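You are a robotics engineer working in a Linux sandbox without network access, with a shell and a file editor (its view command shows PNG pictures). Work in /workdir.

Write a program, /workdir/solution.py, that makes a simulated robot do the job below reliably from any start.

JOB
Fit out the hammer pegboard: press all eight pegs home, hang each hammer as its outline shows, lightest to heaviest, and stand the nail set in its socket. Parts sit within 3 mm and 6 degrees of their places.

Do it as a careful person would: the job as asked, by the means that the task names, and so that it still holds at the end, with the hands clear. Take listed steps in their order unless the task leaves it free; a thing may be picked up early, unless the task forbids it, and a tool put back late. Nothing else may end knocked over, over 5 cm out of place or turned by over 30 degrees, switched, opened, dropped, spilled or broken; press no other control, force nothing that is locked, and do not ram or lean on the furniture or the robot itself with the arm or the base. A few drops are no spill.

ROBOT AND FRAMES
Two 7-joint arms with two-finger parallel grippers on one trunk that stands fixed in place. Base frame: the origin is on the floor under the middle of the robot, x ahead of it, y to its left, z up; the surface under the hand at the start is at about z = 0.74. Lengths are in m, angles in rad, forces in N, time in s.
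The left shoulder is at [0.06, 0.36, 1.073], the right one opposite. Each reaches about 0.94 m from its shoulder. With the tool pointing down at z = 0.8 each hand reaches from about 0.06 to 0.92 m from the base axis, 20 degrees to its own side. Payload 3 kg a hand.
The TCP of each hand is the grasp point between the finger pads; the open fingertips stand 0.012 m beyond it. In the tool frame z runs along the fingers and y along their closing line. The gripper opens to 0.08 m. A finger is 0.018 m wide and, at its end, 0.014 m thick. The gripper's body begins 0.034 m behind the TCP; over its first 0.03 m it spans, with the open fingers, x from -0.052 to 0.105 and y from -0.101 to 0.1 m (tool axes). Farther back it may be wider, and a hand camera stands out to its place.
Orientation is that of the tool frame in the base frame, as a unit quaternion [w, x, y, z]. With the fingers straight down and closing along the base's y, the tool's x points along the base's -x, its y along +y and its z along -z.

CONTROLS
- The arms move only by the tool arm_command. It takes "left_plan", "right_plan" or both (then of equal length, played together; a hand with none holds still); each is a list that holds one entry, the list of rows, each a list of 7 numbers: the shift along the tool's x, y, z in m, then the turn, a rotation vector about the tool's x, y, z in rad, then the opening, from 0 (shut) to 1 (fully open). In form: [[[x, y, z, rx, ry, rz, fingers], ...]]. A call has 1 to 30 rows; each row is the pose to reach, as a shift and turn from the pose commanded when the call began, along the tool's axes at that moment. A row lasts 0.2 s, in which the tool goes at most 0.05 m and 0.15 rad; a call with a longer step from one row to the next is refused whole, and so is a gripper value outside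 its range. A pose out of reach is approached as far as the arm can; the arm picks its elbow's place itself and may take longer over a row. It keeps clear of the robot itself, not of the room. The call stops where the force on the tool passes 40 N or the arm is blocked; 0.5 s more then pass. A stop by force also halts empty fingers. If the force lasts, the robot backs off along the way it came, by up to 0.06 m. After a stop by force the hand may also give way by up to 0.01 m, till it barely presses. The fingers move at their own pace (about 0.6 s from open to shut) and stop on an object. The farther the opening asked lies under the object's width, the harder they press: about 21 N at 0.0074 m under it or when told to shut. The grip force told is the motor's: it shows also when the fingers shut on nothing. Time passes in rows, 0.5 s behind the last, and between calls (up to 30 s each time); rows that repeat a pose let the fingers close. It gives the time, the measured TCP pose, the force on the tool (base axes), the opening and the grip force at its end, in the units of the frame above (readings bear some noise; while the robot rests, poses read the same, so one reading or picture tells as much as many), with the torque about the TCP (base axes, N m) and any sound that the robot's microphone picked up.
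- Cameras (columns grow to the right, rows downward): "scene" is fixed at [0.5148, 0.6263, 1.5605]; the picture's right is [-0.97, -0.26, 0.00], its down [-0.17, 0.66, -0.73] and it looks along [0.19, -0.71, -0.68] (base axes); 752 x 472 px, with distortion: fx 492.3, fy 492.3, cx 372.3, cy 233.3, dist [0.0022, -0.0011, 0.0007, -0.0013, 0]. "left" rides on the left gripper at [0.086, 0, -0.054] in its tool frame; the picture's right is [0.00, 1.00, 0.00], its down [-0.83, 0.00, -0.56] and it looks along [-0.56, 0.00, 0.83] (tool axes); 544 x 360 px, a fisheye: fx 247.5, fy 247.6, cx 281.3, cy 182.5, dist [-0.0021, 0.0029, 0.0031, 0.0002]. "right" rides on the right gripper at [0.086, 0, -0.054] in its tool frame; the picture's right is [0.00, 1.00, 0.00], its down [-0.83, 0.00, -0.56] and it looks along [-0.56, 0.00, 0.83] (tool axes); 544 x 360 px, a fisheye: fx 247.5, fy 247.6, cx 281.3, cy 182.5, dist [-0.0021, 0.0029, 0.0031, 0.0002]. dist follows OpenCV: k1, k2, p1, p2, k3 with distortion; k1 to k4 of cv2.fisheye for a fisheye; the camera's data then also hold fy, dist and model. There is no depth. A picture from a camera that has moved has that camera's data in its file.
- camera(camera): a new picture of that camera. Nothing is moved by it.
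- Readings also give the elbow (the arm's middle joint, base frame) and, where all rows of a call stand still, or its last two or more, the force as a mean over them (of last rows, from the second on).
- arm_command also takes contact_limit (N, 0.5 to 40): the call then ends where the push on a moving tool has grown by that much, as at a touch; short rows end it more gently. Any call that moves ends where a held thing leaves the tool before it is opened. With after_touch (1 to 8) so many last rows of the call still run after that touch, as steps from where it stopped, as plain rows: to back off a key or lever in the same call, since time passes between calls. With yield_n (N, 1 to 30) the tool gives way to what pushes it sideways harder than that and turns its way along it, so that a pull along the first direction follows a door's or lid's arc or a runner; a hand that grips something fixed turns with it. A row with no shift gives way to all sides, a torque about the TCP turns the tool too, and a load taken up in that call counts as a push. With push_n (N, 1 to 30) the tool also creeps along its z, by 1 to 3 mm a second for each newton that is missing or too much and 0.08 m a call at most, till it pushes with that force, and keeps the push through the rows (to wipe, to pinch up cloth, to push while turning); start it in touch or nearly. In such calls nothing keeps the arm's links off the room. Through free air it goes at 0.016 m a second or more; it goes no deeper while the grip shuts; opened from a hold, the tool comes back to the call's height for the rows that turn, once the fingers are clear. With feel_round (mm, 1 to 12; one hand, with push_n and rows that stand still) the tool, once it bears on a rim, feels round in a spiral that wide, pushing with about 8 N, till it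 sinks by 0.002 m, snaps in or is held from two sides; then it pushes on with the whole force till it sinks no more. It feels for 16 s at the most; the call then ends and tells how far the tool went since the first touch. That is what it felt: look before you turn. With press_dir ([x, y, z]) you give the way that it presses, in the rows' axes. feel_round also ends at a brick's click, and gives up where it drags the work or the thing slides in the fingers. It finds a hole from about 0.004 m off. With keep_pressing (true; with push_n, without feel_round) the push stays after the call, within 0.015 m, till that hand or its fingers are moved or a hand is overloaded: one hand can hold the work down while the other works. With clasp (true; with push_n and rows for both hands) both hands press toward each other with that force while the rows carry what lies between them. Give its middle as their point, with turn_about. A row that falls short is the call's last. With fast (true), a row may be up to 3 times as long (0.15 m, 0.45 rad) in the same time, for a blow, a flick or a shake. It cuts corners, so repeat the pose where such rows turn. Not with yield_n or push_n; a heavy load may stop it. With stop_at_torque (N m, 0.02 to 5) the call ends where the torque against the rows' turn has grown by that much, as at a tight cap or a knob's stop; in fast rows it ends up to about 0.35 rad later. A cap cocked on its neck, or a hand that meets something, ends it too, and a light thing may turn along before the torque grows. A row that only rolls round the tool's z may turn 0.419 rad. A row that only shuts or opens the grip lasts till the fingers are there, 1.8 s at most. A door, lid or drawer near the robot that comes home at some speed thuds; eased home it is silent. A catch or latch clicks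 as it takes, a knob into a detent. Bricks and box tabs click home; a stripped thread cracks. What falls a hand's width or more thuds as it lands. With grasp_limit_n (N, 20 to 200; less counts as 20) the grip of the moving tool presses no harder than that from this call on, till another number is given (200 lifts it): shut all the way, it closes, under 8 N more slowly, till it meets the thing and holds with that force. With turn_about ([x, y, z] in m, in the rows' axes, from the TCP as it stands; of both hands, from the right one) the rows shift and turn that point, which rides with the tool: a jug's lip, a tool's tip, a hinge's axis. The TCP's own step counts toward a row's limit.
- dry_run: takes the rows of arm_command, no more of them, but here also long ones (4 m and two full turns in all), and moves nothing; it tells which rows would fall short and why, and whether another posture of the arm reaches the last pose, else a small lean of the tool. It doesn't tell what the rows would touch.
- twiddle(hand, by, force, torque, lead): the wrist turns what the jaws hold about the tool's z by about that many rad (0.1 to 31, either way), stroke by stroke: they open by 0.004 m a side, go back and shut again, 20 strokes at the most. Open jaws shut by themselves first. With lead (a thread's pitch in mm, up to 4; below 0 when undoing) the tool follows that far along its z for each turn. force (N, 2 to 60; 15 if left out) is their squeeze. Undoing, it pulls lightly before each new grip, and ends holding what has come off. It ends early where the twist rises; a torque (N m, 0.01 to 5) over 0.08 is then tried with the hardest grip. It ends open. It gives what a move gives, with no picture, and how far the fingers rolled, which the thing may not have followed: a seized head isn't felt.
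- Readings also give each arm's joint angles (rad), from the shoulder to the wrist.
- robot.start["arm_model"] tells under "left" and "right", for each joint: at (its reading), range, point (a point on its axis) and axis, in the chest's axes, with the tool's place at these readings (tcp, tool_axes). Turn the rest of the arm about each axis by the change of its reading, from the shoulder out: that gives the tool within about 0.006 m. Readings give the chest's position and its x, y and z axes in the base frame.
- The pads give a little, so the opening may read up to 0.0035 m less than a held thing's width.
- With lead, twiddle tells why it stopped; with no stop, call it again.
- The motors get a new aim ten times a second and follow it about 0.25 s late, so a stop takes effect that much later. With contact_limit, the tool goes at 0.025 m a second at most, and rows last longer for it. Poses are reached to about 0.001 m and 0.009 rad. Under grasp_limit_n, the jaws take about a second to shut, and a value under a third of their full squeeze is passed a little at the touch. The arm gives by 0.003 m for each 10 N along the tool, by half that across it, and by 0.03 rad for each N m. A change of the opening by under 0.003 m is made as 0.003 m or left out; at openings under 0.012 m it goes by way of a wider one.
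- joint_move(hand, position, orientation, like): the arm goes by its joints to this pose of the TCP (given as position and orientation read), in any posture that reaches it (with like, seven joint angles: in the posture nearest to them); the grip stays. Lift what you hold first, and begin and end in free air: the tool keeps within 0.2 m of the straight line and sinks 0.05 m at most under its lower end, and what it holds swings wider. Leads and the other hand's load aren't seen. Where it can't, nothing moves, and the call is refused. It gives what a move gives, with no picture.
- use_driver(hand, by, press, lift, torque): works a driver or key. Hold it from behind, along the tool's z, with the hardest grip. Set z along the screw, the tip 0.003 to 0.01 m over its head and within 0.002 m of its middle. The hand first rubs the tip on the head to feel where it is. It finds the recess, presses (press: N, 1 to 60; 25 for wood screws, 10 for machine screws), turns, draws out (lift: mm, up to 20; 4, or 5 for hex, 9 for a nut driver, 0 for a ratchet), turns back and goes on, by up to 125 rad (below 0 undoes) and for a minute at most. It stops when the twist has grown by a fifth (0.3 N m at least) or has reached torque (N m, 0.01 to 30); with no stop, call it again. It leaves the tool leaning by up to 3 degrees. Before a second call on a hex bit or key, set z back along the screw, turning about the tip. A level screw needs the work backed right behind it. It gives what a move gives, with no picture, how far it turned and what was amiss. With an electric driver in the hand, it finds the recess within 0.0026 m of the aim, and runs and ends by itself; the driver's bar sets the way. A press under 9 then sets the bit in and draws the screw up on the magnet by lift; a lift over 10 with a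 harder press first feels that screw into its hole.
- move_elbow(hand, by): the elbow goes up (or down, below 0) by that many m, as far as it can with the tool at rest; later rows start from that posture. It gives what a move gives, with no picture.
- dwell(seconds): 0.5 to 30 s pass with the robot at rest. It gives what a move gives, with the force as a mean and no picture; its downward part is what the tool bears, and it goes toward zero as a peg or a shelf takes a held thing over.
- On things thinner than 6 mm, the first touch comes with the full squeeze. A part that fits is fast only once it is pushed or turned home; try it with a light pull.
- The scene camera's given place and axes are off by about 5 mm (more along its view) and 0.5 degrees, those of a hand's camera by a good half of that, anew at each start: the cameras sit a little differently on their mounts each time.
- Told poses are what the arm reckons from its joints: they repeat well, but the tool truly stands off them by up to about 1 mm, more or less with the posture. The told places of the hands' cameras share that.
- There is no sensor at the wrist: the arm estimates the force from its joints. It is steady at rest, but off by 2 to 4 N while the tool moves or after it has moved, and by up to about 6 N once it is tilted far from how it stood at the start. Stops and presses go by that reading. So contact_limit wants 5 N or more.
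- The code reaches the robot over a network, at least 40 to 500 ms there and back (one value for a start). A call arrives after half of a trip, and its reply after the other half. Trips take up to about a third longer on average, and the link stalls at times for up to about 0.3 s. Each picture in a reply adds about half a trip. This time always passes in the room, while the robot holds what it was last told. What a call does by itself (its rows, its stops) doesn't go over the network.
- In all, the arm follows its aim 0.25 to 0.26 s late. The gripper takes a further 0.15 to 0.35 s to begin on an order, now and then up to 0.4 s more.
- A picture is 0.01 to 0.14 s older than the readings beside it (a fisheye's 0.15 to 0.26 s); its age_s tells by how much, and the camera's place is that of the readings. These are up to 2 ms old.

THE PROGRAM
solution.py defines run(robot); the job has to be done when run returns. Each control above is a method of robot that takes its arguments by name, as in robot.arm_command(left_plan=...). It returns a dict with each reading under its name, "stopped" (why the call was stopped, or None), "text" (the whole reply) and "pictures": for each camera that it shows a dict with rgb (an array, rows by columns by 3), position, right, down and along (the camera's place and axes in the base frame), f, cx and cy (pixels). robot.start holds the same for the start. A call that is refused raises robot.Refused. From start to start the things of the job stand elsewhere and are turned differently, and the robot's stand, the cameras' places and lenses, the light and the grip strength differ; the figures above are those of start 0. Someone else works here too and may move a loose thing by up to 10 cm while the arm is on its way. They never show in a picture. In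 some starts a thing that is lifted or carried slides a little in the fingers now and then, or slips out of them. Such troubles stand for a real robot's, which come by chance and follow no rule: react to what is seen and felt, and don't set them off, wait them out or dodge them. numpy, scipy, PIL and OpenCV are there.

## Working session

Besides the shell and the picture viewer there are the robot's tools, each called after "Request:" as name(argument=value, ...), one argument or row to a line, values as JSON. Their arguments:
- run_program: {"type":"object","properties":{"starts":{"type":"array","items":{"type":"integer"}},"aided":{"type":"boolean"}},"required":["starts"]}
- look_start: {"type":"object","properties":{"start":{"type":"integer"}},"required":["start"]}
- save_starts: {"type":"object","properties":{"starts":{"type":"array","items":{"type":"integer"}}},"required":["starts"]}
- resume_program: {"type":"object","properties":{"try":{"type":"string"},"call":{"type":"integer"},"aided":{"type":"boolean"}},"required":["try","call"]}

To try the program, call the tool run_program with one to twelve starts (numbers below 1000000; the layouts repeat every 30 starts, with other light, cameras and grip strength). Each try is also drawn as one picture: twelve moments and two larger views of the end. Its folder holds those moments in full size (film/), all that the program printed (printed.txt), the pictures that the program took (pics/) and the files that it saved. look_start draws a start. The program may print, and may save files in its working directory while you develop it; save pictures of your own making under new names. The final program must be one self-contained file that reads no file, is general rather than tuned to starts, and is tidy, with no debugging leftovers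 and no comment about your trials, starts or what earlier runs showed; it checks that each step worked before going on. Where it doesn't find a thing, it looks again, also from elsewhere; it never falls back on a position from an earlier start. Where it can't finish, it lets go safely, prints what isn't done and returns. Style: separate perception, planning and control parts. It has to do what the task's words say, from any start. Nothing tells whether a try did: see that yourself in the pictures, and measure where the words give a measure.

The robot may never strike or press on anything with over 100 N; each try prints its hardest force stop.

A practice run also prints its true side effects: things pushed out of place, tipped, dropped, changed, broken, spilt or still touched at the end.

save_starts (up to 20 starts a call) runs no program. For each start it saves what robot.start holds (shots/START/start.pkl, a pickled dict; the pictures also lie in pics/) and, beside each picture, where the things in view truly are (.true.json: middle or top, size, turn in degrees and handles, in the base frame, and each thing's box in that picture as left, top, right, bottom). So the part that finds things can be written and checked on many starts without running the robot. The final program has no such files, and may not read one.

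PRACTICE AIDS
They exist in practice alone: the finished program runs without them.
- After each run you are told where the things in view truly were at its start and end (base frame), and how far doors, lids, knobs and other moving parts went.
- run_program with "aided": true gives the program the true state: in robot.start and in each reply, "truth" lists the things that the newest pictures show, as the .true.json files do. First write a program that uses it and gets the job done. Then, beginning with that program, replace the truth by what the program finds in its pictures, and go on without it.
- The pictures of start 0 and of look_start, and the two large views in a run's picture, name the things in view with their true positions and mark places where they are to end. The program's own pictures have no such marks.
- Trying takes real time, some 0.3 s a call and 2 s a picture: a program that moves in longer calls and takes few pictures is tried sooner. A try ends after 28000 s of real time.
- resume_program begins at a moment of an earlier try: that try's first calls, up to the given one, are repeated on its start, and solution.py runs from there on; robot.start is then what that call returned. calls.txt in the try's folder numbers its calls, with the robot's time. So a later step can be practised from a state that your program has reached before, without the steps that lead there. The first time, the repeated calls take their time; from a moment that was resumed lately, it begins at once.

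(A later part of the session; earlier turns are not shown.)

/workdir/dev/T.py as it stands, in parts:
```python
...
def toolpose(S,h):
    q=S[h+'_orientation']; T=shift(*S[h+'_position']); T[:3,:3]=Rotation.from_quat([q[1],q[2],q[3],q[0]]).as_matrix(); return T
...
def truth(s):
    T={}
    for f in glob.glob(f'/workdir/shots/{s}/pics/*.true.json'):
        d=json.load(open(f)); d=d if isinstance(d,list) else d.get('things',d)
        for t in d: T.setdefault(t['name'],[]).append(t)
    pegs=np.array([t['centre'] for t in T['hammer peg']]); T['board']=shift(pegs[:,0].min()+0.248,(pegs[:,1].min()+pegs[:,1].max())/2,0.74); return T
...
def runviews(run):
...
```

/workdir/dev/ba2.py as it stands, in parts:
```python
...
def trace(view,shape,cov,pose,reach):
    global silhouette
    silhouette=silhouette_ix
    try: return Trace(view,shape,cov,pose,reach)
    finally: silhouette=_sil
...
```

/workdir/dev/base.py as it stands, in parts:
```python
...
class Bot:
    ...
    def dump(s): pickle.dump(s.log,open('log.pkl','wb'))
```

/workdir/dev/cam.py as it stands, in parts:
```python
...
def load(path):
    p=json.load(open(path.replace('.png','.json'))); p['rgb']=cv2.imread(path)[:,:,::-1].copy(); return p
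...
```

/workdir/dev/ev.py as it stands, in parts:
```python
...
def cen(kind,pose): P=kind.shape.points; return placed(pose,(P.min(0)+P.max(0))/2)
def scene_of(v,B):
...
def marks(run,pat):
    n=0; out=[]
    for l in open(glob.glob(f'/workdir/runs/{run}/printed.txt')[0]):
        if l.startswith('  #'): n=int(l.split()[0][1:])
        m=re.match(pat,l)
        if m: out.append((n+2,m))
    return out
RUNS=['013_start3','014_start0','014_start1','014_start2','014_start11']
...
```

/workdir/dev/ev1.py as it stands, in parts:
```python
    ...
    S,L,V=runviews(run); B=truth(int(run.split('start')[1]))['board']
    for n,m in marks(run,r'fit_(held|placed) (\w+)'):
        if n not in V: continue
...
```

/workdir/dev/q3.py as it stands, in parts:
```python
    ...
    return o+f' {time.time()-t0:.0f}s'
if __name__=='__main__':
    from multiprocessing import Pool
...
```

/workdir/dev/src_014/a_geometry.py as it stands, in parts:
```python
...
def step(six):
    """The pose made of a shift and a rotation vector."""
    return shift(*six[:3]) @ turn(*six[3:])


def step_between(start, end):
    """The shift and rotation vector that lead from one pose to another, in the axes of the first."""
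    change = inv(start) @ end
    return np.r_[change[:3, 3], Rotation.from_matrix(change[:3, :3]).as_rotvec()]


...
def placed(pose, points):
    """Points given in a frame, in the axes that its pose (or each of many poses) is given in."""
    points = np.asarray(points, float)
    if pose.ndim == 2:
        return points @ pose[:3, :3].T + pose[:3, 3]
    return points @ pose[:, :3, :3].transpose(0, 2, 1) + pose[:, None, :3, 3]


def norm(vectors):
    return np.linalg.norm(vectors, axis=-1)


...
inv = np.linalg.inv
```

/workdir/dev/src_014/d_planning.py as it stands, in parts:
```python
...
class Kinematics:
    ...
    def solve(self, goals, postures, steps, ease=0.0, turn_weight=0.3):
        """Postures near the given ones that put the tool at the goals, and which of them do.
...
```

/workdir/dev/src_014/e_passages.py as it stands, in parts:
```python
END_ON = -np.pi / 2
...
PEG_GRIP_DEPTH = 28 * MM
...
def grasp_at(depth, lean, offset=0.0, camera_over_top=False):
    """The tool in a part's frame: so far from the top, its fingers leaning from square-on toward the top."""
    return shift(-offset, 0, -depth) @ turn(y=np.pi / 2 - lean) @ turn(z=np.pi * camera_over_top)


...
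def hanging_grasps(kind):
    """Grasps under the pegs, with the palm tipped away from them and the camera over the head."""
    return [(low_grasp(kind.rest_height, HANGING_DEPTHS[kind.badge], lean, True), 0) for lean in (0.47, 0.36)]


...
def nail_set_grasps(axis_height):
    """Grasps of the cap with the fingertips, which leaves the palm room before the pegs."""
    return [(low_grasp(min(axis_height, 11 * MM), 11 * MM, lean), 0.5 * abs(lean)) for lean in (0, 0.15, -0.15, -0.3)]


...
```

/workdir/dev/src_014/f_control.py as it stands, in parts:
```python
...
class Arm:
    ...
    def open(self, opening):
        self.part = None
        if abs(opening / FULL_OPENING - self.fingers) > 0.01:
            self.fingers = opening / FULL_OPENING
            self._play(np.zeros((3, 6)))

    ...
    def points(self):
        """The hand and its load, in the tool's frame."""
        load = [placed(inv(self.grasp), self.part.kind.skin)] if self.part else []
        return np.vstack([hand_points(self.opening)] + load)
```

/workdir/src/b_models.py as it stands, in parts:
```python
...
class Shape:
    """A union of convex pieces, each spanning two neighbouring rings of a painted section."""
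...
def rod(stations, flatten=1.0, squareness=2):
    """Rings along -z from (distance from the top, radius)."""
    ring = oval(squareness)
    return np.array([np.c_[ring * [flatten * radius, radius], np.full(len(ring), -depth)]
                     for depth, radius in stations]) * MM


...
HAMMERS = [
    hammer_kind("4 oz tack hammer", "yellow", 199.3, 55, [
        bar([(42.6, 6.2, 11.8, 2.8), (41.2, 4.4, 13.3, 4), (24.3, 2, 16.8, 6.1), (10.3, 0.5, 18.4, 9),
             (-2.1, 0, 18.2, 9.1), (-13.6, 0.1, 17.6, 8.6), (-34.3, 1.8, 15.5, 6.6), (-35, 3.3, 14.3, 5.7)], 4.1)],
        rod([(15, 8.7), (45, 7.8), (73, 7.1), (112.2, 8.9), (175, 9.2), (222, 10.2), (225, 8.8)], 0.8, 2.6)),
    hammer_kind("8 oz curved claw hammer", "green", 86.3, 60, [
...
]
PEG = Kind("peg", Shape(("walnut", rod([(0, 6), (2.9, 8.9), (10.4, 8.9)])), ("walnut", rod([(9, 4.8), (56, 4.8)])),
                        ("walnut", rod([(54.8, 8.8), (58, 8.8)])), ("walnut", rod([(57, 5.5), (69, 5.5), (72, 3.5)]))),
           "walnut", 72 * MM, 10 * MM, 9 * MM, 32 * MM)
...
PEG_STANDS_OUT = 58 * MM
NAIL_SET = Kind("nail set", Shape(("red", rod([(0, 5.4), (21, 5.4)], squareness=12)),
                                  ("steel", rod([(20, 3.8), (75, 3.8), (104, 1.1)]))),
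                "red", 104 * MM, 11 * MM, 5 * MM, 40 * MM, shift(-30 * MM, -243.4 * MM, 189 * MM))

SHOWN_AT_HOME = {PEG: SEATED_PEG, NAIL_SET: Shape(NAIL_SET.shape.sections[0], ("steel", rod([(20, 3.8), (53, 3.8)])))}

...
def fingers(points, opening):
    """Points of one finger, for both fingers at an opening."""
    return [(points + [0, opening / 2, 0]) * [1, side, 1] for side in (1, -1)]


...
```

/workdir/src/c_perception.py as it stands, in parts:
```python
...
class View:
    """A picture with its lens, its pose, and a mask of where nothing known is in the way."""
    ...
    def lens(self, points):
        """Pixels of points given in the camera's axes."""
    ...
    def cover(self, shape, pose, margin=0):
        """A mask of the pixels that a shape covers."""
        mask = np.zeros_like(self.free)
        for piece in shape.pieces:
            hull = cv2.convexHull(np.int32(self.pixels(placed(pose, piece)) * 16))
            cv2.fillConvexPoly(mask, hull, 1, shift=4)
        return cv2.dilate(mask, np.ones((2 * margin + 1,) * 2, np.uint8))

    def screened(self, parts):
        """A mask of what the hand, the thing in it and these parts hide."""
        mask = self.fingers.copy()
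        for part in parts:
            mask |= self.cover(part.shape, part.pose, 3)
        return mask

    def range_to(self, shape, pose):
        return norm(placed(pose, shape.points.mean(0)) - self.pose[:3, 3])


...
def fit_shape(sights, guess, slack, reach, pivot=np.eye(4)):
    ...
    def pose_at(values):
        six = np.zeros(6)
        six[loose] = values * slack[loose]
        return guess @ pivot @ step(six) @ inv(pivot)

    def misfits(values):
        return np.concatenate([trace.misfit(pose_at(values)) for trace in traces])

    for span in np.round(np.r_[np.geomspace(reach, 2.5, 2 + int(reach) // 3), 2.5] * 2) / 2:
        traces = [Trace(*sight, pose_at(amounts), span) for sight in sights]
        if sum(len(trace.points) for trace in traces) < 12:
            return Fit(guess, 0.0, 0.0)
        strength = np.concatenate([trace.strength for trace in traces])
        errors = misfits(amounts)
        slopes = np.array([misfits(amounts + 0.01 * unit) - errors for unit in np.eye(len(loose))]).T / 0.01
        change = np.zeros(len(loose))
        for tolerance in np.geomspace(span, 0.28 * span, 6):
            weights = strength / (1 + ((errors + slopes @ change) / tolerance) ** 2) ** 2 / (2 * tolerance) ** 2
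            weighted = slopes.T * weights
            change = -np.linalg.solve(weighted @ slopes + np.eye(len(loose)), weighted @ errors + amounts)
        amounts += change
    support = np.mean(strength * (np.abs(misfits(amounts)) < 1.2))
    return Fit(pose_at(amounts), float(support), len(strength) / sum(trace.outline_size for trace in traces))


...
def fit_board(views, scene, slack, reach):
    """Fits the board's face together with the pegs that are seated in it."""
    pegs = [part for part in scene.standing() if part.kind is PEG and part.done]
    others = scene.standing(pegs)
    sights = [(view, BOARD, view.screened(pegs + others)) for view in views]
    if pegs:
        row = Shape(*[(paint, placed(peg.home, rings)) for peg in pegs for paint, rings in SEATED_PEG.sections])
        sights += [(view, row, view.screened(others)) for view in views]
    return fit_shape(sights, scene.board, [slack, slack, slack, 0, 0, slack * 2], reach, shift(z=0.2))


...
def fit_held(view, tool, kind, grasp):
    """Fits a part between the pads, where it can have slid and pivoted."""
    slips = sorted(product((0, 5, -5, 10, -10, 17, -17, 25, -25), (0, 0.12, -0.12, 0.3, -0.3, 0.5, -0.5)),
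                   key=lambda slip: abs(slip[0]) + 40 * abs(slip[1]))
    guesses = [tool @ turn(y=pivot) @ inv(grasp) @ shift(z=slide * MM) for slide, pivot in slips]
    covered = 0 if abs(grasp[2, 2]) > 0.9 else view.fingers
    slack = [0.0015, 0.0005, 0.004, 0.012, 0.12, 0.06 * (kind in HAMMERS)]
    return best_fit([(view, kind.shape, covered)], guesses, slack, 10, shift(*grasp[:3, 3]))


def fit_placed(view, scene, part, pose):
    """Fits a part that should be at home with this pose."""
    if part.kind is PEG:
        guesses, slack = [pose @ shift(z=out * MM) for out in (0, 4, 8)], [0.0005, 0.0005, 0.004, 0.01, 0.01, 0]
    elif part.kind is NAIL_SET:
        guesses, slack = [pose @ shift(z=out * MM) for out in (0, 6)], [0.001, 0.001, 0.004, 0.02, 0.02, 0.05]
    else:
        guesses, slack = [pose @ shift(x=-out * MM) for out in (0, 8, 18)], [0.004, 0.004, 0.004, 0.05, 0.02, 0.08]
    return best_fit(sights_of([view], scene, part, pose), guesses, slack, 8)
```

View /workdir/view/cal.png

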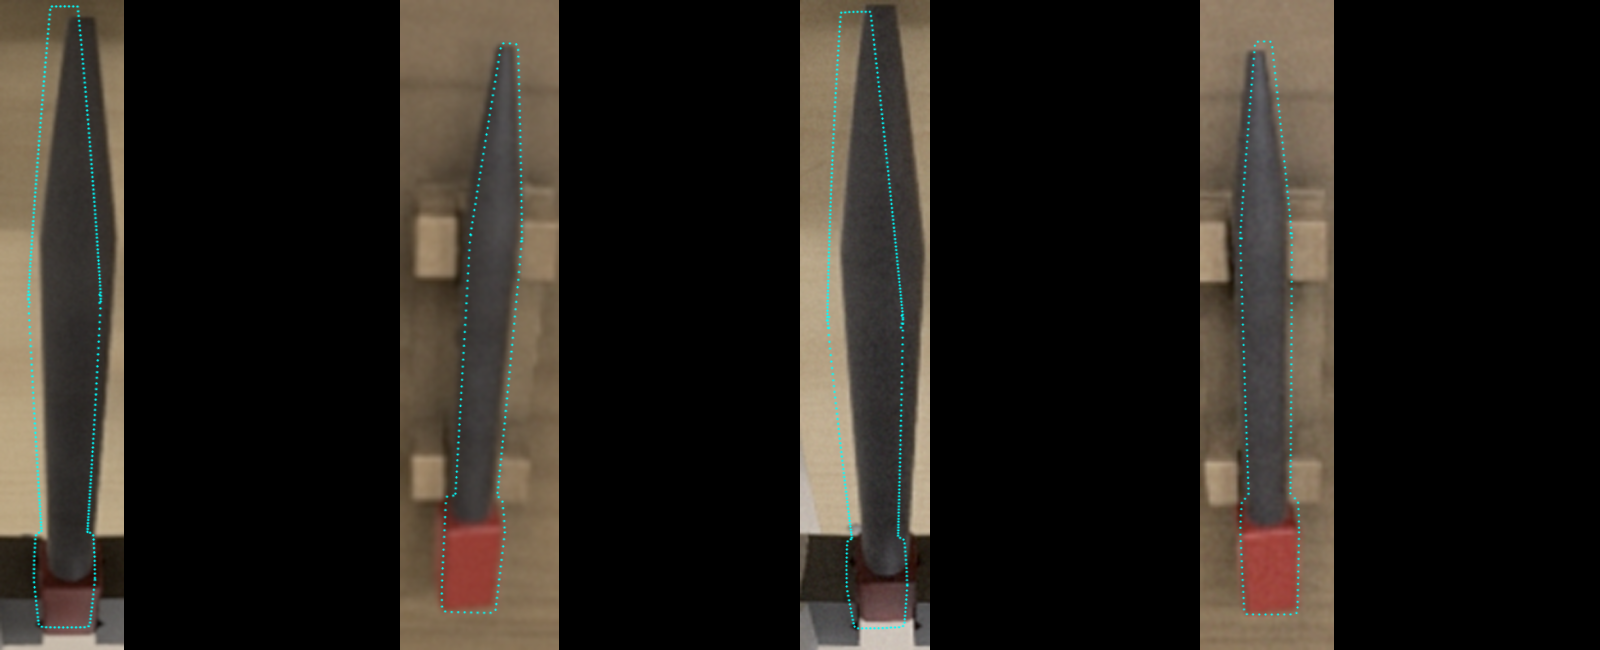

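```bash
cd /workdir; cat > dev/ba6.py <<'E'
exec(open('/workdir/dev/ba2.py').read()); exec(open('/workdir/dev/ev.py').read().split('\n',1)[1])
for which in ('nail','peg'):
  if which=='nail':
    th=np.array([5.4,21,3.8,78,1.15]); sg=np.array([.3,2,.3,4,.3]); kind=NAIL_SET
    f=lambda t:Shape(("red",rod([(0,t[0]),(t[1],t[0])],squareness=12)),("steel",rod([(20,t[2]),(t[3],t[2]),(104,t[4])])))
  else:
    th=np.array([6,2.9,8.9,10.4,4.8,54.8,8.8,58,5.5,69,3.5]); sg=np.array([.3,.3,.2,.3,.3,1,.3,1,.3,2,1]); kind=PEG
    f=lambda t:Shape(("walnut",rod([(0,t[0]),(t[1],t[2]),(t[3],t[2])])),("walnut",rod([(9,t[4]),(56,t[4])])),("walnut",rod([(t[5],t[6]),(t[7],t[6])])),("walnut",rod([(57,t[8]),(t[9],t[8]),(72,t[10])])))
  th0=th.copy(); obs=[]
  for run in RUNS:
    S,L,V=runviews(run); B=truth(int(run.split('start')[1]))['board']
    for n,v in V.items():
        sc,parts=scene_of(v,B); held=v.read[v.hand+'_opening']<0.013; v.read=None
        for p in parts.values():
            if p.kind is not kind or p.home is not None or v.range_to(p.shape,p.pose)>0.17: continue
            if which=='peg' and (held!=(norm(p.t['centre']-v.tool[:3,3])<0.015) or (held and p.t['centre'][0]>B[0,3]-0.04) or (not held and n%3)): continue
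            if held:
                g=min([g for g,_ in nail_set_grasps(0.016)],key=lambda g:-(v.tool@inv(g))[2,2]) if which=='nail' else min([grasp_at(PEG_GRIP_DEPTH,END_ON+t) for t in (0,0.12,-0.12,0.24,-0.24)],key=lambda g:abs((v.tool@inv(g))[:3,2]-[-1,0,0]).sum())
                pose=fit_held(v,v.tool,kind,g).pose; m=v.fingers*(which=='nail')
            else: pose=p.pose; m=v.screened([o for o in sc.parts if o is not p and v.range_to(o.shape,o.pose)<v.range_to(p.shape,p.pose)])
            obs.append(dict(v=v,pose=pose,pose0=pose.copy(),c=np.array(p.t['centre']),m=m,held=held,tilt=p.t['tilt']))
  print(which,len(obs),sum(o['held'] for o in obs)); n=len(th); N=n+6*len(obs); c=np.array([0,0,-kind.length/2])
  for reach,fs in [(6,0),(4,0),(4,1),(3,1),(2.5,1),(2,1),(2,1),(2,1)]:
    H=np.zeros((N,N)); g=np.zeros(N); sup=[]
    def add(cols,J,r,w): Jw=J.T*w; H[np.ix_(cols,cols)]+=Jw@J; g[cols]+=Jw@r
    sh=f(th); D=np.stack([(f(th+0.001*u).points-sh.points)/0.001 for u in np.eye(n)],-1)
    for i,o in enumerate(obs):
        v=o['v']; tr=trace(v,sh,o['m'],o['pose'],reach); cols=n+6*i+np.arange(6); R=o['pose'][:3,:3]
        add(cols,np.c_[R,R@np.cross(np.eye(3),c).T],placed(o['pose'],c)-o['c'],np.ones(3)/0.0007**2)
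        add(cols[3:],np.eye(3),step_between(o['pose0'],o['pose'])[3:],1/np.array([0.02,0.05,0.01] if o['held'] else [0.008]*3)**2)
        if len(tr.points)<10: continue
        P=tr.points[:,:3]; A,Bi,w=tr.points[:,3].astype(int),tr.points[:,4].astype(int),tr.points[:,5]
        T=inv(v.pose)@o['pose']; C=placed(T,P); px=v.lens(C); r=((px-tr.found)*tr.normals).sum(1)
        Go=np.stack([((v.lens(C+1e-5*u)-px)*tr.normals).sum(1)/1e-5 for u in np.eye(3)],1)@T[:3,:3]
        Js=np.einsum('ij,ijk->ik',Go,D[Bi]*(1-w)[:,None,None]+D[A]*w[:,None,None])*fs
        tol=0.3*reach; add(np.r_[np.arange(n),cols],np.c_[Js,Go,np.cross(P,Go)],r,tr.strength/(1+(r/tol)**2)**2/(2*tol)**2); sup.append(np.mean(tr.strength*(abs(r)<1.2)))
    add(np.arange(n),np.eye(n),th-th0,1/sg**2); d=-np.linalg.solve(H,g); th=th+d[:n]
    for i,o in enumerate(obs): o['pose']=o['pose']@step(d[n+6*i:n+6*i+6])
  print(np.mean(sup),th.round(2))
  for h in (0,1): E=np.array([(placed(o['pose'],c)-o['c'])*1000 for o in obs if o['held']==h]); print(E.mean(0),E.std(0))
E
python3 dev/ba6.py
sed -i 's/\[slack, slack, slack, 0, 0, slack \* 2\]/[slack, slack, slack, 0.004, 0.004, slack * 2]/' src/c_perception.py
python3 dev/ev1.py green | sed 's/  */ /g' | cut -c1-170 | awk '/held green/&&c++>5{next} /placed green/&&d++%3{next} {print}'
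```

```text
nail 14 3
0.92217076 [ 5.38 20.48  3.85 81.52  1.1 ]
[-0.0817 -0.1194 -0.1505] [0.2731 0.3361 0.2564]
[ 0.0061  1.2982 -0.022 ] [0.1305 0.3709 0.5905]
peg 56 41
0.9298729 [ 5.88  3.33  8.93 10.89  4.84 55.13  8.86 58.46  5.7  70.9   4.8 ]
[ 0.2483 -0.1021  0.1178] [0.4278 0.1515 0.3495]
[0.2088 0.0101 0.5948] [0.2397 0.4968 0.5129]
013_start3 298 held green [ 0.89 0.98 0.24 0.95 -0.71 -0.01 -0.24 0.16 0.35 0.42 0.1 ] rel [-81.1 0.2 15.2 0. -0.9 -0. ]
013_start3 306 placed green [ 0.96 0.93 0.3 1.62 0.15 0.92 -0.27 0.26 -0.43 0.54 0.06] rel [ 3.2 -1.9 -1.1 2.2 -0.3 -1.1]
014_start0 438 held green [ 0.9 0.9 -0.97 0.54 -0.05 -0.09 0.22 0.63 2.82 -0.18 0.11] rel [-78.6 -2. 18.8 -0.1 1.7 -0.1]
014_start0 457 held green [ 0.87 0.85 -0.77 1.2 0.14 0.62 0.2 0.68 2.91 -0.45 0.11] rel [-81.2 -1.2 19. -0.6 0.5 0.6]
014_start0 476 held green [ 0.9 0.88 -0.61 1.34 0.47 -0.26 0.1 0.27 2.52 -0.35 0.52] rel [-81.4 -1. 12.4 -0.7 0.8 -0.3]
014_start0 505 held green [ 0.88 0.89 -0.99 0.91 0.57 -0.17 0.1 0.54 2.9 -0.58 0.11] rel [-78.7 -2.4 18.4 -0.2 1.7 -0.2]
014_start0 513 placed green [ 0.96 0.88 0.65 1.02 0.61 0.98 0.14 0.51 3.2 -0.34 0.07] rel [ 3.3 0.4 -0.5 -0.5 -0.9 -0. ]
014_start0 524 held green [ 0.88 0.88 -0.85 1.04 -0.19 -0.22 0.15 0.31 2.63 -0.34 0.11] rel [-81.2 -1.1 19.7 -0.7 1. -0.2]
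014_start0 633 placed green [ 0.96 0.94 0.04 0.86 0.08 -0.48 -0.1 0.03 -0.51 0.2 0.06] rel [ 2. -0.5 -1. -0.2 -0.7 -0.5]
014_start1 365 placed green [ 0.96 0.91 -0.13 1.55 0.61 0.14 0.05 0.24 0.7 1.4 0.07] rel [ 3. -0.3 -0.5 0.1 -0.7 0.1]
014_start1 422 placed green [ 0.95 0.91 -0.35 1.3 0.94 0.26 0.27 0.23 0.84 1.35 0.07] rel [ 2.1 -3. -1.3 2.1 -0.5 -0.7]
014_start1 610 placed green [ 0.74 0.83 1.37 2.26 5.38 -0.4 -0.33 0.1 -0.39 -2.19 0.07] rel [ 3. -1.1 3.2 2.1 0.5 -1.4]
014_start2 341 placed green [ 0.99 0.93 -0.87 0.96 0.14 0.28 -0.3 0.45 -0.51 0.49 0.04] rel [ 2. -1.8 -1.1 2.3 -0.3 -1.7]
014_start2 398 placed green [ 0.96 0.93 0.76 1.65 -0.11 1.83 -0.31 0.51 -0.27 0.44 0.06] rel [ 1.9 -0.8 -1.3 1.2 -0.6 -1.2]
014_start2 608 placed green [ 0.92 0.91 1.77 0.54 0.04 0.83 0.32 0.54 0.14 -1.07 0.04] rel [ 2.2 -0.9 -1.1 0.8 -1. -2.2]
014_start11 440 placed green [ 0.98 1. 0.77 -0.54 -1.11 0.09 -0.25 0. 0. -1.03 0.06] rel [ 3.4 -0.5 -1.2 -0.4 -0.4 0.1]
sup bsup | ex ey ez eyaw | byaw bx by bz | t
('held', 'black') 5 
 [ 0.9 0.92 0.28 0.67 -0.19 -0.16 0.02 0.41 0.99 0.55 0.19] 
 [0.02 0.05 0.66 0.95 0.35 0.4 0.22 0.14 1.72 0.47 0.08] min 0.87
('held', 'green') 21 
 [ 0.88 0.91 -0.3 1.09 0.01 0.12 0.07 0.29 0.51 0.42 0.11] 
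 [0.01 0.03 0.61 0.36 0.31 0.26 0.16 0.2 1.37 0.51 0.09] min 0.86
('held', 'red') 4 
 [ 0.76 0.94 -0.72 -0.24 -3.38 -0.09 0.05 0.7 1.32 -0.64 0.7 ] 
 [0.05 0.04 0.6 0.27 1.02 1.1 0.11 0.72 0.44 0.53 1.07] min 0.67
('held', 'walnut') 44 
 [0.89 0.92 0.15 0. 0.35 0. 0.08 0.47 0.08 0.33 0.09] 
 [0.06 0.08 0.52 0.63 0.45 0. 0.24 0.39 0.83 0.58 0.29] min 0.65
('held', 'white') 3 
 [ 0.94 0.89 -0.53 0.13 0.23 -0.55 0.02 0.61 0.52 0.14 0.14] 
 [0.01 0.06 2.44 0.32 0.62 0.25 0.08 0.26 0.16 0.83 0.07] min 0.93
('held', 'yellow') 18 
 [ 0.93 0.94 -0.23 -0.13 0.72 0.49 0.01 0.12 0.22 0.25 0.07] 
 [0.04 0.04 4.23 0.43 0.6 1.31 0.16 0.25 0.51 0.72 0.01] min 0.83
('placed', 'black') 13 
 [ 0.95 0.93 -0.42 0.95 0.57 -0.57 0.08 0.18 0.53 -0.34 0.05] 
 [0.02 0.04 0.58 0.32 0.49 0.38 0.23 0.73 1.23 0.93 0.01] min 0.91
('placed', 'green') 28 
 [ 0.96 0.92 0.09 1.01 0.29 0.32 -0.04 0.37 0.47 0.33 0.06] 
 [0.04 0.03 0.87 0.6 1.09 0.72 0.21 0.23 1.21 0.91 0.01] min 0.74
('placed', 'red') 10 
 [ 0.85 0.94 -0.69 -0.16 -0.26 -1.62 0.06 0.67 0.22 -0.35 0.03] 
 [0.09 0.04 0.69 0.59 1.66 7.72 0.25 1.45 1.01 0.58 0.01] min 0.64
('placed', 'walnut') 41 
 [ 0.99 0.96 -0.22 -0.04 0.17 0. 0.05 0.59 0.29 0.41 0.03] 
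 [0.02 0.03 0.81 0.54 0.39 0. 0.18 0.42 0.75 0.6 0.01] min 0.88
('placed', 'white') 6 
 [ 0.94 0.91 -0.31 -0.08 1.9 -0.85 0.02 0.17 0.34 -1.28 0.04] 
 [0.04 0.03 0.46 0.15 0.51 0.66 0.15 0.42 0.52 0.45 0.01] min 0.88
('placed', 'yellow') 25 
 [0.97 0.93 1.13 0.66 0.71 1.36 0. 0.17 0.16 0.08 0.05] 
 [0.02 0.04 1.12 0.36 0.56 3.43 0.18 0.38 0.54 1.03 0.01] min 0.93
```

```bash
cd /workdir; python3 - <<'E'
s=open('/workdir/src/b_models.py').read()
s=s.replace("rod([(0, 5.4), (21, 5.4)], squareness=12)","rod([(0, 5.4), (20.5, 5.4)], squareness=12)").replace("(20, 3.8), (75, 3.8), (104, 1.1)","(20, 3.85), (81.5, 3.85), (104, 1.1)").replace("rod([(20, 3.8), (53, 3.8)])","rod([(20, 3.85), (53, 3.85)])")
s=s.replace("rod([(0, 6), (2.9, 8.9), (10.4, 8.9)])","rod([(0, 6), (3, 8.9), (10.6, 8.9)])").replace("rod([(54.8, 8.8), (58, 8.8)])","rod([(55, 8.9), (58, 8.9)])").replace("rod([(57, 5.5), (69, 5.5), (72, 3.5)])","rod([(57, 5.7), (71, 5.7), (72, 4.8)])")
open('/workdir/src/b_models.py','w').write(s)
E
python3 dev/ev1.py yellow white red | sed 's/  */ /g' | cut -c1-170 | grep -v '^[( s]' | awk '/start0.*placed yellow/{next} {print}'
```

```text
013_start3 245 held yellow [ 0.96 0.99 2.44 0.36 -0.18 0.17 -0.16 -0.25 0.22 0.39 0.07] rel [-81.4 0.4 5.3 -0.1 -1.5 0.2]
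013_start3 253 placed yellow [ 0.97 0.99 1.72 0.52 0.56 0.09 -0.17 -0.33 0.06 0.63 0.06] rel [ 3.2 -1.3 0. 0.3 -0.3 0.1]
013_start3 353 held white [ 0.94 0.83 1.86 0.53 -0.55 -0.7 0.12 0.94 0.66 0.33 0.07] rel [-67.4 0.7 5.7 -0. 9.9 2.3]
013_start3 361 placed white [ 0.99 0.9 0.3 0.12 2.62 -2.14 0.14 0.86 0.81 -1.16 0.05] rel [ 1. -0. 1.6 0.3 -0.7 0.9]
013_start3 382 held red [ 0.94 0.92 1.31 0.05 0.29 -0.75 -0.04 0.93 1.19 -0.13 0.05] rel [ 4.4 1. 54. -1.6 6.1 23.2]
013_start3 388 placed red [ 0.64 0.92 -0.78 -0.36 -1.63 -24.58 -0.24 0.31 0.62 0.24 0.06] rel [ 0.2 -0.5 -1.6 0.6 -0. -0.6]
014_start0 270 held yellow [ 0.96 0.93 -1.02 -0.21 0.26 0.06 0.12 0.35 0.1 0.53 0.05] rel [-82.6 0.8 7.8 -0. -0.4 0.1]
014_start0 289 held yellow [ 0.95 0.94 -0.67 0.48 0.49 -0.11 0.17 0.13 -0.07 0.4 0.07] rel [-81.1 0.1 9. 0.1 0.8 -0.1]
014_start0 308 held yellow [ 0.97 0.94 0.09 -0.22 0.34 0.21 0.16 -0.16 0.2 0.29 0.07] rel [-83. 0.4 9.8 0.2 -0.1 0.2]
014_start0 327 held yellow [ 0.97 0.93 1.35 -0.39 0.11 0.13 0.15 0.13 0.26 0.33 0.05] rel [-82.2 0.5 9.6 -0. -0.4 0.1]
014_start0 346 held yellow [ 0.97 0.94 1.19 -0.06 0.51 -0.44 0.24 -0.12 0.19 0.48 0.08] rel [-82.4 0.7 9. -0.4 -0.4 0.6]
014_start0 365 held yellow [ 0.96 0.94 -0.8 0.47 0.48 -0.34 0.21 -0.09 0.27 0.41 0.05] rel [-80.8 1. 9. -0.3 0.9 0.7]
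014_start0 384 held yellow [ 0.97 0.94 1.03 0.33 0.59 -0.5 0.14 -0.07 0.13 0.38 0.06] rel [-81.9 0.7 9.1 -0.2 -0. 0.5]
014_start0 607 held red [ 1. 0.88 -0.48 -0.18 0.11 1.8 0.22 0.93 2.04 -1.16 0.05] rel [-30.9 -2.9 58.1 0.1 0.7 -0.2]
014_start0 613 placed red [ 0.8 0.95 -0.67 -0.15 -3.19 2.42 0.22 0.42 2.49 -1.26 0.03] rel [ 0.3 -0.8 -3.2 0.1 -0.1 0.4]
014_start0 627 placed red [ 0.9 0.88 -1.07 0.43 1.07 1.81 0.39 2.71 -0.89 -0.32 0.03] rel [ 0.1 -0. 1.1 -0.1 0.1 -0.2]
014_start0 639 placed red [ 0.85 0.89 -1.01 0.53 1.21 1.82 0.39 2.59 -0.44 -0.31 0.03] rel [ 0.1 0. 1.2 -0.1 0.1 -0.2]
014_start0 651 placed red [ 0.88 0.9 -0.99 0.56 0.99 1.8 0.4 2.95 -0.95 -0.14 0.03] rel [ 0.1 0. 1. -0.1 0.1 -0.2]
014_start1 251 held yellow [ 0.94 0.95 -1.96 -0.11 0.56 0.09 0.06 0.38 -0.18 -0.4 0.08] rel [-78.4 -0.3 9. 0.1 1.3 0.1]
014_start1 259 placed yellow [ 0.97 0.95 1.68 0.52 0.86 -1.2 0.17 0.35 0.12 -0.06 0.07] rel [ 3.1 -0.2 0.3 0.3 -0.8 -0.2]
014_start1 270 held yellow [ 0.94 0.96 2.37 -0.16 0.71 0.09 0.12 0.36 -0.17 -0.35 0.08] rel [-81.6 0.6 8.2 -0.4 -0.5 0.1]
014_start1 278 placed yellow [0.95 0.96 2.79 0.54 0.9 0.25 0.15 0.18 0.28 0.25 0.05] rel [ 2.1 -0.1 0.4 0.3 -0.9 0.3]
014_start1 289 held yellow [ 0.95 0.96 3.4 0.45 0.94 0.27 0.16 0.23 0.1 -0.21 0.08] rel [-82.3 0.2 8.5 -0.4 -0.9 0.3]
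014_start1 297 placed yellow [ 0.98 0.95 1.18 0.5 0.93 0.89 0.12 0.36 0.04 -0.09 0.05] rel [ 1.4 0.4 0.4 0.5 -0.5 0.9]
014_start1 568 held white [ 0.93 0.94 -3.7 -0.23 0.86 -0.16 -0.03 0.1 0.65 1.03 0.24] rel [-64.7 -0.4 5. -0.1 12.5 -0.2]
014_start1 576 placed white [ 0.97 0.89 0.41 0.13 2.31 0.3 0.02 -0.12 0.57 -0.38 0.06] rel [ 1.5 0.1 1.3 0.3 -1. 1.3]
014_start1 596 held red [ 0.98 0.96 -0.63 -0.01 1.28 -0.44 0.04 1.22 1.05 -0.3 0.06] rel [-33.2 -1.6 55.3 0. 0.4 -0.4]
014_start1 602 placed red [ 0.87 0.98 0.69 -0.64 1.03 0.09 -0.15 0.25 0.71 -0.27 0.03] rel [-0.3 -0.4 1. 0.1 0. 0.1]
014_start1 610 placed yellow [ 0.99 0.84 0.39 0.35 -0.17 0.25 -0.32 0.62 -0.39 -2.14 0.05] rel [ 1.7 0.7 -0.7 0.3 0.1 0.3]
014_start1 616 placed white [ 0.96 0.91 -0.21 -0.08 1.23 -1.33 -0.14 -0.46 -0.59 -1.59 0.05] rel [ 1.8 -0.1 0.2 0.3 -0.5 -0.3]
014_start1 616 placed red [ 0.9 0.91 0.61 -1.34 -1.21 -0.03 -0.14 -0.66 -0.52 -1.61 0.04] rel [-0.4 -0.7 -1.2 -0.2 -0. -0. ]
014_start2 478 held white [ 0.93 0.92 0.51 -0.01 0.42 -0.73 -0.09 0.53 0.33 -0.97 0.2 ] rel [-66.4 0.8 9. -0.1 11.5 0.3]
014_start2 486 placed white [ 0.98 0.88 -0.5 -0.15 2.08 0.01 -0.23 -0.07 -0.12 -1.28 0.05] rel [ 2.2 0. 1.1 0.2 -0.7 1. ]
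014_start2 505 placed white [ 0.9 0.92 -0.41 -0.27 1.32 -0.99 0.11 -0.06 0.77 -1.59 0.05] rel [ 1.9 0.1 0.3 0.1 -0.8 0. ]
014_start2 529 held yellow [ 0.93 0.87 -11.77 0.42 1.68 -1.1 -0.1 -0.11 -0.67 0.3 0.07] rel [-69.4 1.6 5.7 0.1 9.2 2.9]
014_start2 537 placed yellow [ 0.95 0.84 2.41 1.12 1.55 10.18 0. -0.96 -0.36 -0.72 0.05] rel [-0.4 2. 1. 1. 0.2 -2.8]
014_start2 548 held yellow [ 0.83 0.87 4.39 -0.61 1.62 4.02 -0.11 -0.21 -0.16 -0.98 0.07] rel [-83.3 1.1 9. 0.3 -2.6 -8. ]
014_start2 556 placed yellow [ 0.93 0.88 2.27 1.3 1.54 9.96 -0.01 -0.56 -0.17 -0.95 0.05] rel [ 3. -0.4 1. 0.3 -0.7 -1. ]
014_start2 567 held yellow [ 0.86 0.87 5.11 -0.23 1.78 2.99 -0.16 -0.26 -0.07 -0.66 0.07] rel [-82.4 0.7 8.2 0.2 -2.1 -8. ]
014_start2 575 placed yellow [ 0.94 0.89 3.29 0.99 1.54 9.15 -0.06 -0.67 -0.14 -0.79 0.05] rel [ 2.8 -0.6 1. 0.3 -0.7 -1.9]
014_start2 586 held yellow [ 0.88 0.88 5.22 -0.63 1.83 2.79 -0.17 -0.31 -0.06 -0.92 0.06] rel [-82.2 1. 9.2 0.3 -2. -8.2]
014_start2 594 placed yellow [ 0.95 0.83 3. 0.85 1.85 5.72 -0.15 -0.18 -0.22 -1.21 0.05] rel [ 1.8 -0.6 1.3 0.2 0. -4.3]
014_start2 608 placed yellow [ 0.99 0.9 2.98 1.72 -0.92 4. 0.35 -0.26 0.09 -0.97 0.05] rel [ 1.6 0.3 -1.4 0.2 -0. -6. ]
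014_start2 614 placed white [ 0.89 0.95 -1. -0.19 1.88 -0.93 0.14 0.24 0.6 -1.63 0.05] rel [ 1.2 0. 0.9 0.2 -0.9 0.1]
014_start11 234 held yellow [ 0.92 0.98 -7.18 -0.92 0.97 -0.05 -0.1 0.49 1.23 1.79 0.07] rel [-74.7 -0.5 4.9 -0.3 5.8 -1.1]
014_start11 242 placed yellow [ 0.98 0.96 -1.09 0.36 0.83 -2.06 -0.18 0.28 1.27 2.12 0.05] rel [ 2.9 1. 0.3 0.6 0. -2.1]
014_start11 253 held yellow [ 0.93 0.98 -4.69 -0.52 0.54 -0.04 -0.12 0.28 1.23 1.28 0.06] rel [-80.2 -0.6 9. -0. 1.7 -0. ]
014_start11 261 placed yellow [ 0.97 0.97 0.18 0.29 0.8 -1.24 -0.15 0.42 1.17 1.65 0.05] rel [ 1.3 -0.2 0.3 0.2 -0.4 -1.2]
014_start11 272 held yellow [ 0.93 0.98 -1.81 -0.62 0.04 0.45 -0.19 0.19 1.27 1.19 0.07] rel [-81.3 -0.8 8.5 0.1 0.7 0.4]
014_start11 280 placed yellow [ 0.97 0.97 -0.63 0.48 0.89 -1.15 -0.08 0.26 0.9 1.56 0.06] rel [-0.3 -0.1 0.4 0.2 0.2 -1.2]
014_start11 414 held red [ 1. 0.99 0.2 -0.12 1.4 -0.89 -0.1 -0.64 0.86 -1. 0.06] rel [-30.5 -1.9 58.4 0.2 1.4 0.1]
014_start11 420 placed red [ 0.8 0.98 -0.58 -0.66 -2.57 0.87 -0.19 -0.22 1.18 0.02 0.03] rel [ 0.3 -1.1 -2.6 -0.1 -0.1 0.9]
014_start11 428 placed yellow [ 0.97 1. 0.41 0.31 0.31 0.34 -0.22 0.46 -0.38 -1.42 0.05] rel [ 1. -0.1 -0.2 0.1 0.2 0.3]
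014_start11 434 placed red [ 0.98 0.98 -1.32 0.07 0.8 -0.24 -0.01 -0.96 -0.07 0.05 0.03] rel [-0.1 -0.2 0.8 -0.3 0.3 -0.2]
014_start11 440 placed yellow [ 0.99 0.99 0.18 0.35 0.41 0.07 -0.23 0.38 0.02 -1.2 0.05] rel [ 0.9 0.2 -0.1 0. 0.3 0.1]
014_start11 446 placed red [ 0.95 0.98 -1.28 0.01 0.98 -0.24 -0.02 -0.95 0.16 0.06 0.03] rel [-0.1 -0.3 1. -0.3 0.2 -0.2]
```

```bash
cd /workdir; cat > dev/ev2.py <<'E'
exec(open('/workdir/dev/ev.py').read())
import os
if not os.path.exists('/tmp/ev2.pkl'):
  D=[]
  for run in RUNS:
    S,L,V=runviews(run); B=truth(int(run.split('start')[1]))['board']
    for n,m in marks(run,r'fit_(held|placed) (\w+)'):
        if n not in V or m[2] in('walnut','red'): continue
        v=V[n]; v.read=None
        if v.truth and m[2] in scene_of(v,B)[1] and scene_of(v,B)[1][m[2]].t['tilt']<45: D.append((run,n,m[1],m[2],v.__dict__,B))
  pickle.dump(D,open('/tmp/ev2.pkl','wb'))
D=pickle.load(open('/tmp/ev2.pkl','rb')); C=[]
for run,n,typ,key,d,B in D:
    v=View.__new__(View); v.__dict__=d; sc,parts=scene_of(v,B); part=parts[key]
    if typ=='held':
        sc.parts.remove(part); g=min([g for g,_ in hanging_grasps(part.kind)],key=lambda g:-(v.tool@inv(g))[2,2]); f=fit_held(v,v.tool,part.kind,g); keep=v.fingers.copy(); v.fingers|=v.cover(part.shape,f.pose,4)
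        b=fit_board([v],sc,0.003,8); v.fingers=keep
    else: b=fit_board([v],sc,0.003,8); g=None
    C.append((run,n,typ,key,v,sc,part,g,b.pose,B))
src=open('/workdir/src/c_perception.py').read()
def trial(name,*reps):
    s=src
    for a,b in reps: assert a in s,a; s=s.replace(a,b)
    exec(s,globals()); res={}
    for run,n,typ,key,v,sc,part,g,b,B in C:
        f=fit_held(v,v.tool,part.kind,g) if typ=='held' else fit_placed(v,sc,part,b@part.home)
        rel=B@inv(b)@f.pose; e=(cen(part.kind,rel)-part.t['centre'])*1000; yaw=np.degrees(np.arctan2(-rel[0,1],rel[1,1]))-(part.t['yaw']+90)
        res.setdefault((typ,key=='yellow'),[]).append(np.r_[f.support,e,yaw])
    print(name)
    for k,r in sorted(res.items()): r=np.array(r); print('  ',k,r[:,0].mean().round(2),r[:,0].min().round(2),'rms',np.sqrt((r[:,1:]**2).mean(0)).round(2),'max',abs(r[:,1:]).max(0).round(1))
H="[0.0015, 0.0005, 0.004, 0.012, 0.12, 0.06 * (kind in HAMMERS)]"; P="[0.004, 0.004, 0.004, 0.05, 0.02, 0.08]"; W="/ (2 * tolerance) ** 2"; I="(reach) // 3), 2.5]"
if __name__=='__main__':
    trial('base')
    trial('slack',(H,"[0.004, 0.0005, 0.004, 0.012, 0.12, 0.15]"),(P,"[0.004, 0.004, 0.004, 0.05, 0.02, 0.2]"))
    trial('slack+w',(H,"[0.004, 0.0005, 0.004, 0.012, 0.12, 0.15]"),(P,"[0.004, 0.004, 0.004, 0.05, 0.02, 0.2]"),(W,"/ tolerance ** 2"))
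    trial('slack+w+it',(H,"[0.004, 0.0005, 0.004, 0.012, 0.12, 0.15]"),(P,"[0.004, 0.004, 0.004, 0.05, 0.02, 0.2]"),(W,"/ tolerance ** 2"),(I,"(reach) // 3), 2.5, 2.5, 2.5]"))
    trial('w+it',(W,"/ tolerance ** 2"),(I,"(reach) // 3), 2.5, 2.5, 2.5]"))
E
python3 dev/ev2.py
```

```text
base
   ('held', False) 0.89 0.86 rms [1.   1.1  0.37 0.35] max [3.7 2.2 0.9 0.9]
   ('held', True) 0.93 0.83 rms [4.23 0.45 0.95 1.4 ] max [11.8  0.9  1.8  4. ]
   ('placed', False) 0.95 0.74 rms [0.8  1.05 1.19 0.84] max [1.9 2.2 5.4 2.1]
   ('placed', True) 0.97 0.93 rms [1.7  0.74 0.91 3.73] max [ 3.3  1.7  1.9 10.2]
slack
   ('held', False) 0.89 0.85 rms [0.96 1.09 0.36 0.33] max [4.  2.1 0.9 0.8]
   ('held', True) 0.94 0.86 rms [3.44 0.53 0.91 0.64] max [7.2 1.2 1.9 2. ]
   ('placed', False) 0.95 0.75 rms [0.84 1.05 1.18 0.82] max [1.9 2.2 5.4 1.6]
   ('placed', True) 0.98 0.93 rms [1.64 0.71 0.88 1.61] max [3.3 1.6 1.8 4.9]
slack+w
   ('held', False) 0.89 0.85 rms [0.62 1.08 0.34 0.34] max [1.2 2.2 0.9 0.8]
   ('held', True) 0.95 0.92 rms [2.33 0.4  0.86 0.3 ] max [5.5 0.9 1.7 0.6]
   ('placed', False) 0.96 0.89 rms [1.08 1.01 0.98 0.92] max [2.6 1.8 2.5 2.2]
   ('placed', True) 0.97 0.92 rms [2.4  0.77 0.94 1.8 ] max [4.5 2.  1.7 4.8]
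slack+w+it
   ('held', False) 0.89 0.85 rms [0.73 1.08 0.32 0.35] max [2.1 2.1 0.9 0.8]
   ('held', True) 0.95 0.92 rms [2.34 0.4  0.86 0.3 ] max [5.5 0.9 1.7 0.6]
   ('placed', False) 0.96 0.9 rms [1.06 1.   0.96 0.91] max [2.6 1.7 2.5 2.1]
   ('placed', True) 0.98 0.93 rms [2.61 0.79 0.96 2.29] max [4.9 2.  1.8 6.9]
w+it
   ('held', False) 0.88 0.77 rms [0.92 1.09 0.34 0.31] max [3.2 2.2 0.9 0.9]
   ('held', True) 0.95 0.91 rms [2.92 0.4  0.88 0.31] max [8.  0.9 1.7 0.6]
   ('placed', False) 0.95 0.75 rms [1.11 1.05 1.22 0.88] max [2.4 2.2 5.1 1.9]
   ('placed', True) 0.97 0.93 rms [2.62 0.79 0.96 1.89] max [5.4 2.  1.7 5.5]
```

```bash
cd /workdir; cat > /tmp/a.py <<'E'
exec(open('/workdir/dev/ev.py').read())
for run in RUNS[1:]:
    S,L=pickle.load(open(f'runs/{run}/log.pkl','rb')); print(run)
    for i,(n,kw,r) in enumerate(L):
        if kw.get('push_n',0)>20:
            h='left' if 'left_plan' in kw else 'right'; j=i-1
            while 'contact_limit' not in L[j][1]: j-=1
            P=[toolpose(L[k][2],h) for k in range(j-1,i+1) if L[k][0]=='arm_command']
            d=lambda T:'%5.1f %4.1f %4.1f'%tuple((T-P[0])[:3,3]*1000)
            rot=Rotation.from_matrix(P[-1][:3,:3]@P[0][:3,:3].T).as_rotvec()*57.3
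            print(' ',i+1,h[0],'x%2.0f'%(P[0][2,0]),'|'.join(d(T) for T in P[1:]),'rot',rot[1:].round(1),'F',np.round(L[j][2][h+'_wrist_force']),np.round(r[h+'_wrist_force']),'snap@',[k-j for k in range(j,i+1) if 'snap' in L[k][2]['text']],'%.0fs'%(r['t']-L[i-1][2]['t']))
print(L[i][2]['text'][:0]); S,L=pickle.load(open(f'runs/014_start2/log.pkl','rb')); print(L[137][2]['text'][:700])
E
python3 /tmp/a.py
```

```text
014_start0
  36 l x 1  14.4  0.0  0.6| 23.1  0.2 -0.4 rot [0.1 0.3] F [3. 0. 2.] [-19.   2.   2.] snap@ [1] 2s
  61 l x-0  14.0 -0.9 -0.2| 22.9 -1.3 -0.1 rot [ 0.2 -0.1] F [ 0. -2. -1.] [-18.   1.   0.] snap@ [1] 2s
  87 l x 1   4.7 -0.2 -0.5| 13.7  2.3  1.4| 23.5  0.2  0.4 rot [1.  0.5] F [-0.  0.  0.] [-18.  -0.  -1.] snap@ [2] 2s
  110 l x 0  14.0  0.8  0.7| 24.0 -1.8 -0.8 rot [ 0.2 -0.1] F [-0.  0. -1.] [-16.   1.  -0.] snap@ [1] 2s
  135 l x 0  13.7  0.1 -0.2| 22.6 -2.3 -1.8 rot [ 0.4 -0.2] F [ 2. -1.  0.] [-23.   5.   1.] snap@ [] 2s
  165 r x 0  13.1  0.2 -0.2| 22.4  0.9 -0.8 rot [0.1 0.1] F [ 2. -3.  3.] [-16.  -4.   4.] snap@ [1] 2s
  194 r x 1   5.0  0.1 -0.2| 17.3 -0.2  1.4| 24.8 -0.2  0.7 rot [-0.1 -0.1] F [ 2. -3.  4.] [-23.  -3.   4.] snap@ [2] 2s
  225 r x-0   3.5  0.9 -0.5| 13.1 -3.4 -0.2| 20.4 -1.9 -0.6 rot [-0.4 -0.1] F [ 2. -2.  3.] [-18.  -2.   7.] snap@ [2] 2s
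014_start1
  37 l x 0  12.1  0.2  0.7| 17.6 -0.6  0.3 rot [-0.   0.1] F [-0.  4. -2.] [-26.   7.   3.] snap@ [1] 2s
  62 l x 0  13.6 -0.5  0.3| 19.3 -0.4  0.0 rot [0.  0.1] F [-1.  6. -3.] [-26.   8.   1.] snap@ [1] 2s
  87 l x 0  13.4  0.3  0.1| 19.1 -0.9 -0.4 rot [ 0.2 -0. ] F [ 0.  4. -1.] [-25.   9.   2.] snap@ [1] 2s
  110 l x 1  14.1  0.6  0.2| 19.8 -1.1 -0.3 rot [ 0.2 -0.2] F [-2.  5. -1.] [-27.  11.   0.] snap@ [1] 2s
  135 l x-1   5.5  0.2  0.0| 14.0  0.4 -1.4| 19.1 -1.2 -0.9 rot [-0.7  0.5] F [-3.  6. -2.] [-28.  14.   2.] snap@ [2] 2s
  164 r x 0  15.0 -0.1 -0.4| 19.8  0.4 -0.9 rot [0. 0.] F [-1.  1. -1.] [-25.  -2.   4.] snap@ [1] 2s
  192 r x 0  12.9 -1.2  0.1| 18.4 -1.1 -0.2 rot [ 0.3 -0.3] F [-2.  1. -1.] [-25.  -0.   2.] snap@ [1] 2s
  222 r x 0  13.4 -0.2 -0.4| 18.7 -0.1 -0.7 rot [ 0.  -0.2] F [-2.  2. -1.] [-26.  -0.   2.] snap@ [1] 2s
014_start2
  37 l x 0  13.6 -0.1  0.0| 21.7 -0.8 -0.5 rot [0. 0.] F [ 0. -1.  4.] [-20.  -2.   7.] snap@ [1] 2s
  62 l x 0  15.0 -0.5  0.4| 23.2 -1.0  0.1 rot [0.1 0. ] F [ 1. -3.  2.] [-21.  -2.   4.] snap@ [1] 2s
  87 l x 1  14.4  1.0  0.5| 21.1 -0.1 -0.5 rot [ 0.  -0.1] F [-0. -1.  4.] [-22.   1.   5.] snap@ [1] 2s
  113 l x 1   6.2  0.7  0.4| 14.3  0.9  0.6| 20.8 -0.6 -0.3 rot [0.3 0.5] F [ 2. -2.  2.] [-23.   2.   3.] snap@ [2] 2s
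  138 l x 0  13.5  0.0 -0.5| 18.5 -2.5 -0.9 rot [ 0.1 -0.2] F [ 0. -3.  3.] [-23.   2.   5.] snap@ [] 2s
  150 l x 0  13.1  0.3  0.1| 13.5 -1.4 -1.6 rot [ 0.2 -0.2] F [-1. -3.  2.] [-29.   5.   4.] snap@ [] 2s
  176 l x 0   5.3 -0.5 -0.6|  8.4 -1.1 -1.3| 11.4 -2.9 -1.3 rot [-0.1 -0.4] F [-0. -0.  2.] [-30.  -0.  11.] snap@ [] 2s
  189 l x 0  13.8 -2.1  0.6| 19.0 -1.8  0.5 rot [-0.   0.4] F [ 0. -1.  3.] [-30.   8.   6.] snap@ [1] 2s
  221 r x 0  13.7  0.1  0.2| 18.7  0.4 -0.1 rot [ 0.  -0.2] F [-4. -3. -1.] [-23.  -4.   0.] snap@ [1] 2s
  250 r x 0  14.1  0.2  0.2| 18.9  0.1  0.3 rot [-0.1 -0. ] F [-5. -1. -2.] [-24.  -1.   2.] snap@ [1] 2s
014_start11
  34 r x 1  14.3  0.2  0.2| 25.2  0.2 -0.5 rot [ 0.1 -0.4] F [ 1. -1.  2.] [-21. -11.   4.] snap@ [1] 2s
  58 r x-0   4.8  0.0 -0.3| 15.8  1.9 -0.2| 23.7  3.0 -0.7 rot [-0.2 -0.5] F [-0. -1.  2.] [-28.  -7.   2.] snap@ [2] 2s
  81 r x 1  12.4 -0.5 -0.6| 21.2  1.4  0.4 rot [-0.1 -0.2] F [ 0. -1.  3.] [-19.  -4.   5.] snap@ [1] 2s
  106 r x 1  13.3 -0.8  1.4| 22.2  0.0  1.6 rot [-0.1  0. ] F [ 0. -2.  3.] [-17.  -6.   6.] snap@ [1] 2s
  131 r x 1  14.1  0.7  0.3| 22.8  0.6 -0.3 rot [-0.1 -0.1] F [ 0. -2.  1.] [-16.  -5.   5.] snap@ [1] 2s
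  156 r x 0  13.8 -0.1  0.5| 23.4  1.7  0.3 rot [-0.1  0.3] F [ 2. -1.  2.] [-16.  -3.   5.] snap@ [1] 2s
  185 r x-0  14.8  0.0 -0.4| 23.8  0.4 -0.8 rot [ 0.3 -0.1] F [ 1. -2.  1.] [-16.  -4.   2.] snap@ [1] 2s
  211 r x-0  13.1  0.8 -1.0| 21.6  0.7 -1.0 rot [ 0.1 -0. ] F [ 1. -1.  2.] [-15.  -3.   2.] snap@ [1] 2s

t: 297.1
left_position: [0.8406, -0.0468, 1.0016]
left_orientation: [0.5, 0.501, 0.5, 0.499]
left_wrist_force: [-22.8, 2.3, 5.1]
left_mean force: [-19.05, 2.69, 4.25]
left_torque: [0.0, 0.2, 0.06]
left_opening: 0.0094
left_gripper_force: 27.0
left_joint angles: [0.641, 0.932, -0.148, 1.182, -2.206, 0.698, 0.906]
left_elbow: [0.31, 0.1891, 1.1962]
right_position: [0.3502, -0.4993, 1.2002]
right_orientation: [0.0, 0.0, 1.0, 0.0]
right_wrist_force: [-0.7, -0.8, -0.1]
right_mean force: [-1.28, -0.49, -0.42]
right_torque: [0.29, -0.07, 0.08]
right_opening: 0.0799
right_gripper_force: 0.1
right_joint angles: [-0.14, -0.773, -0.215, 2.41, -0.15, 1.494, -0.281]
right_elbow: [-0.104, -0.3551, 1.356]
```

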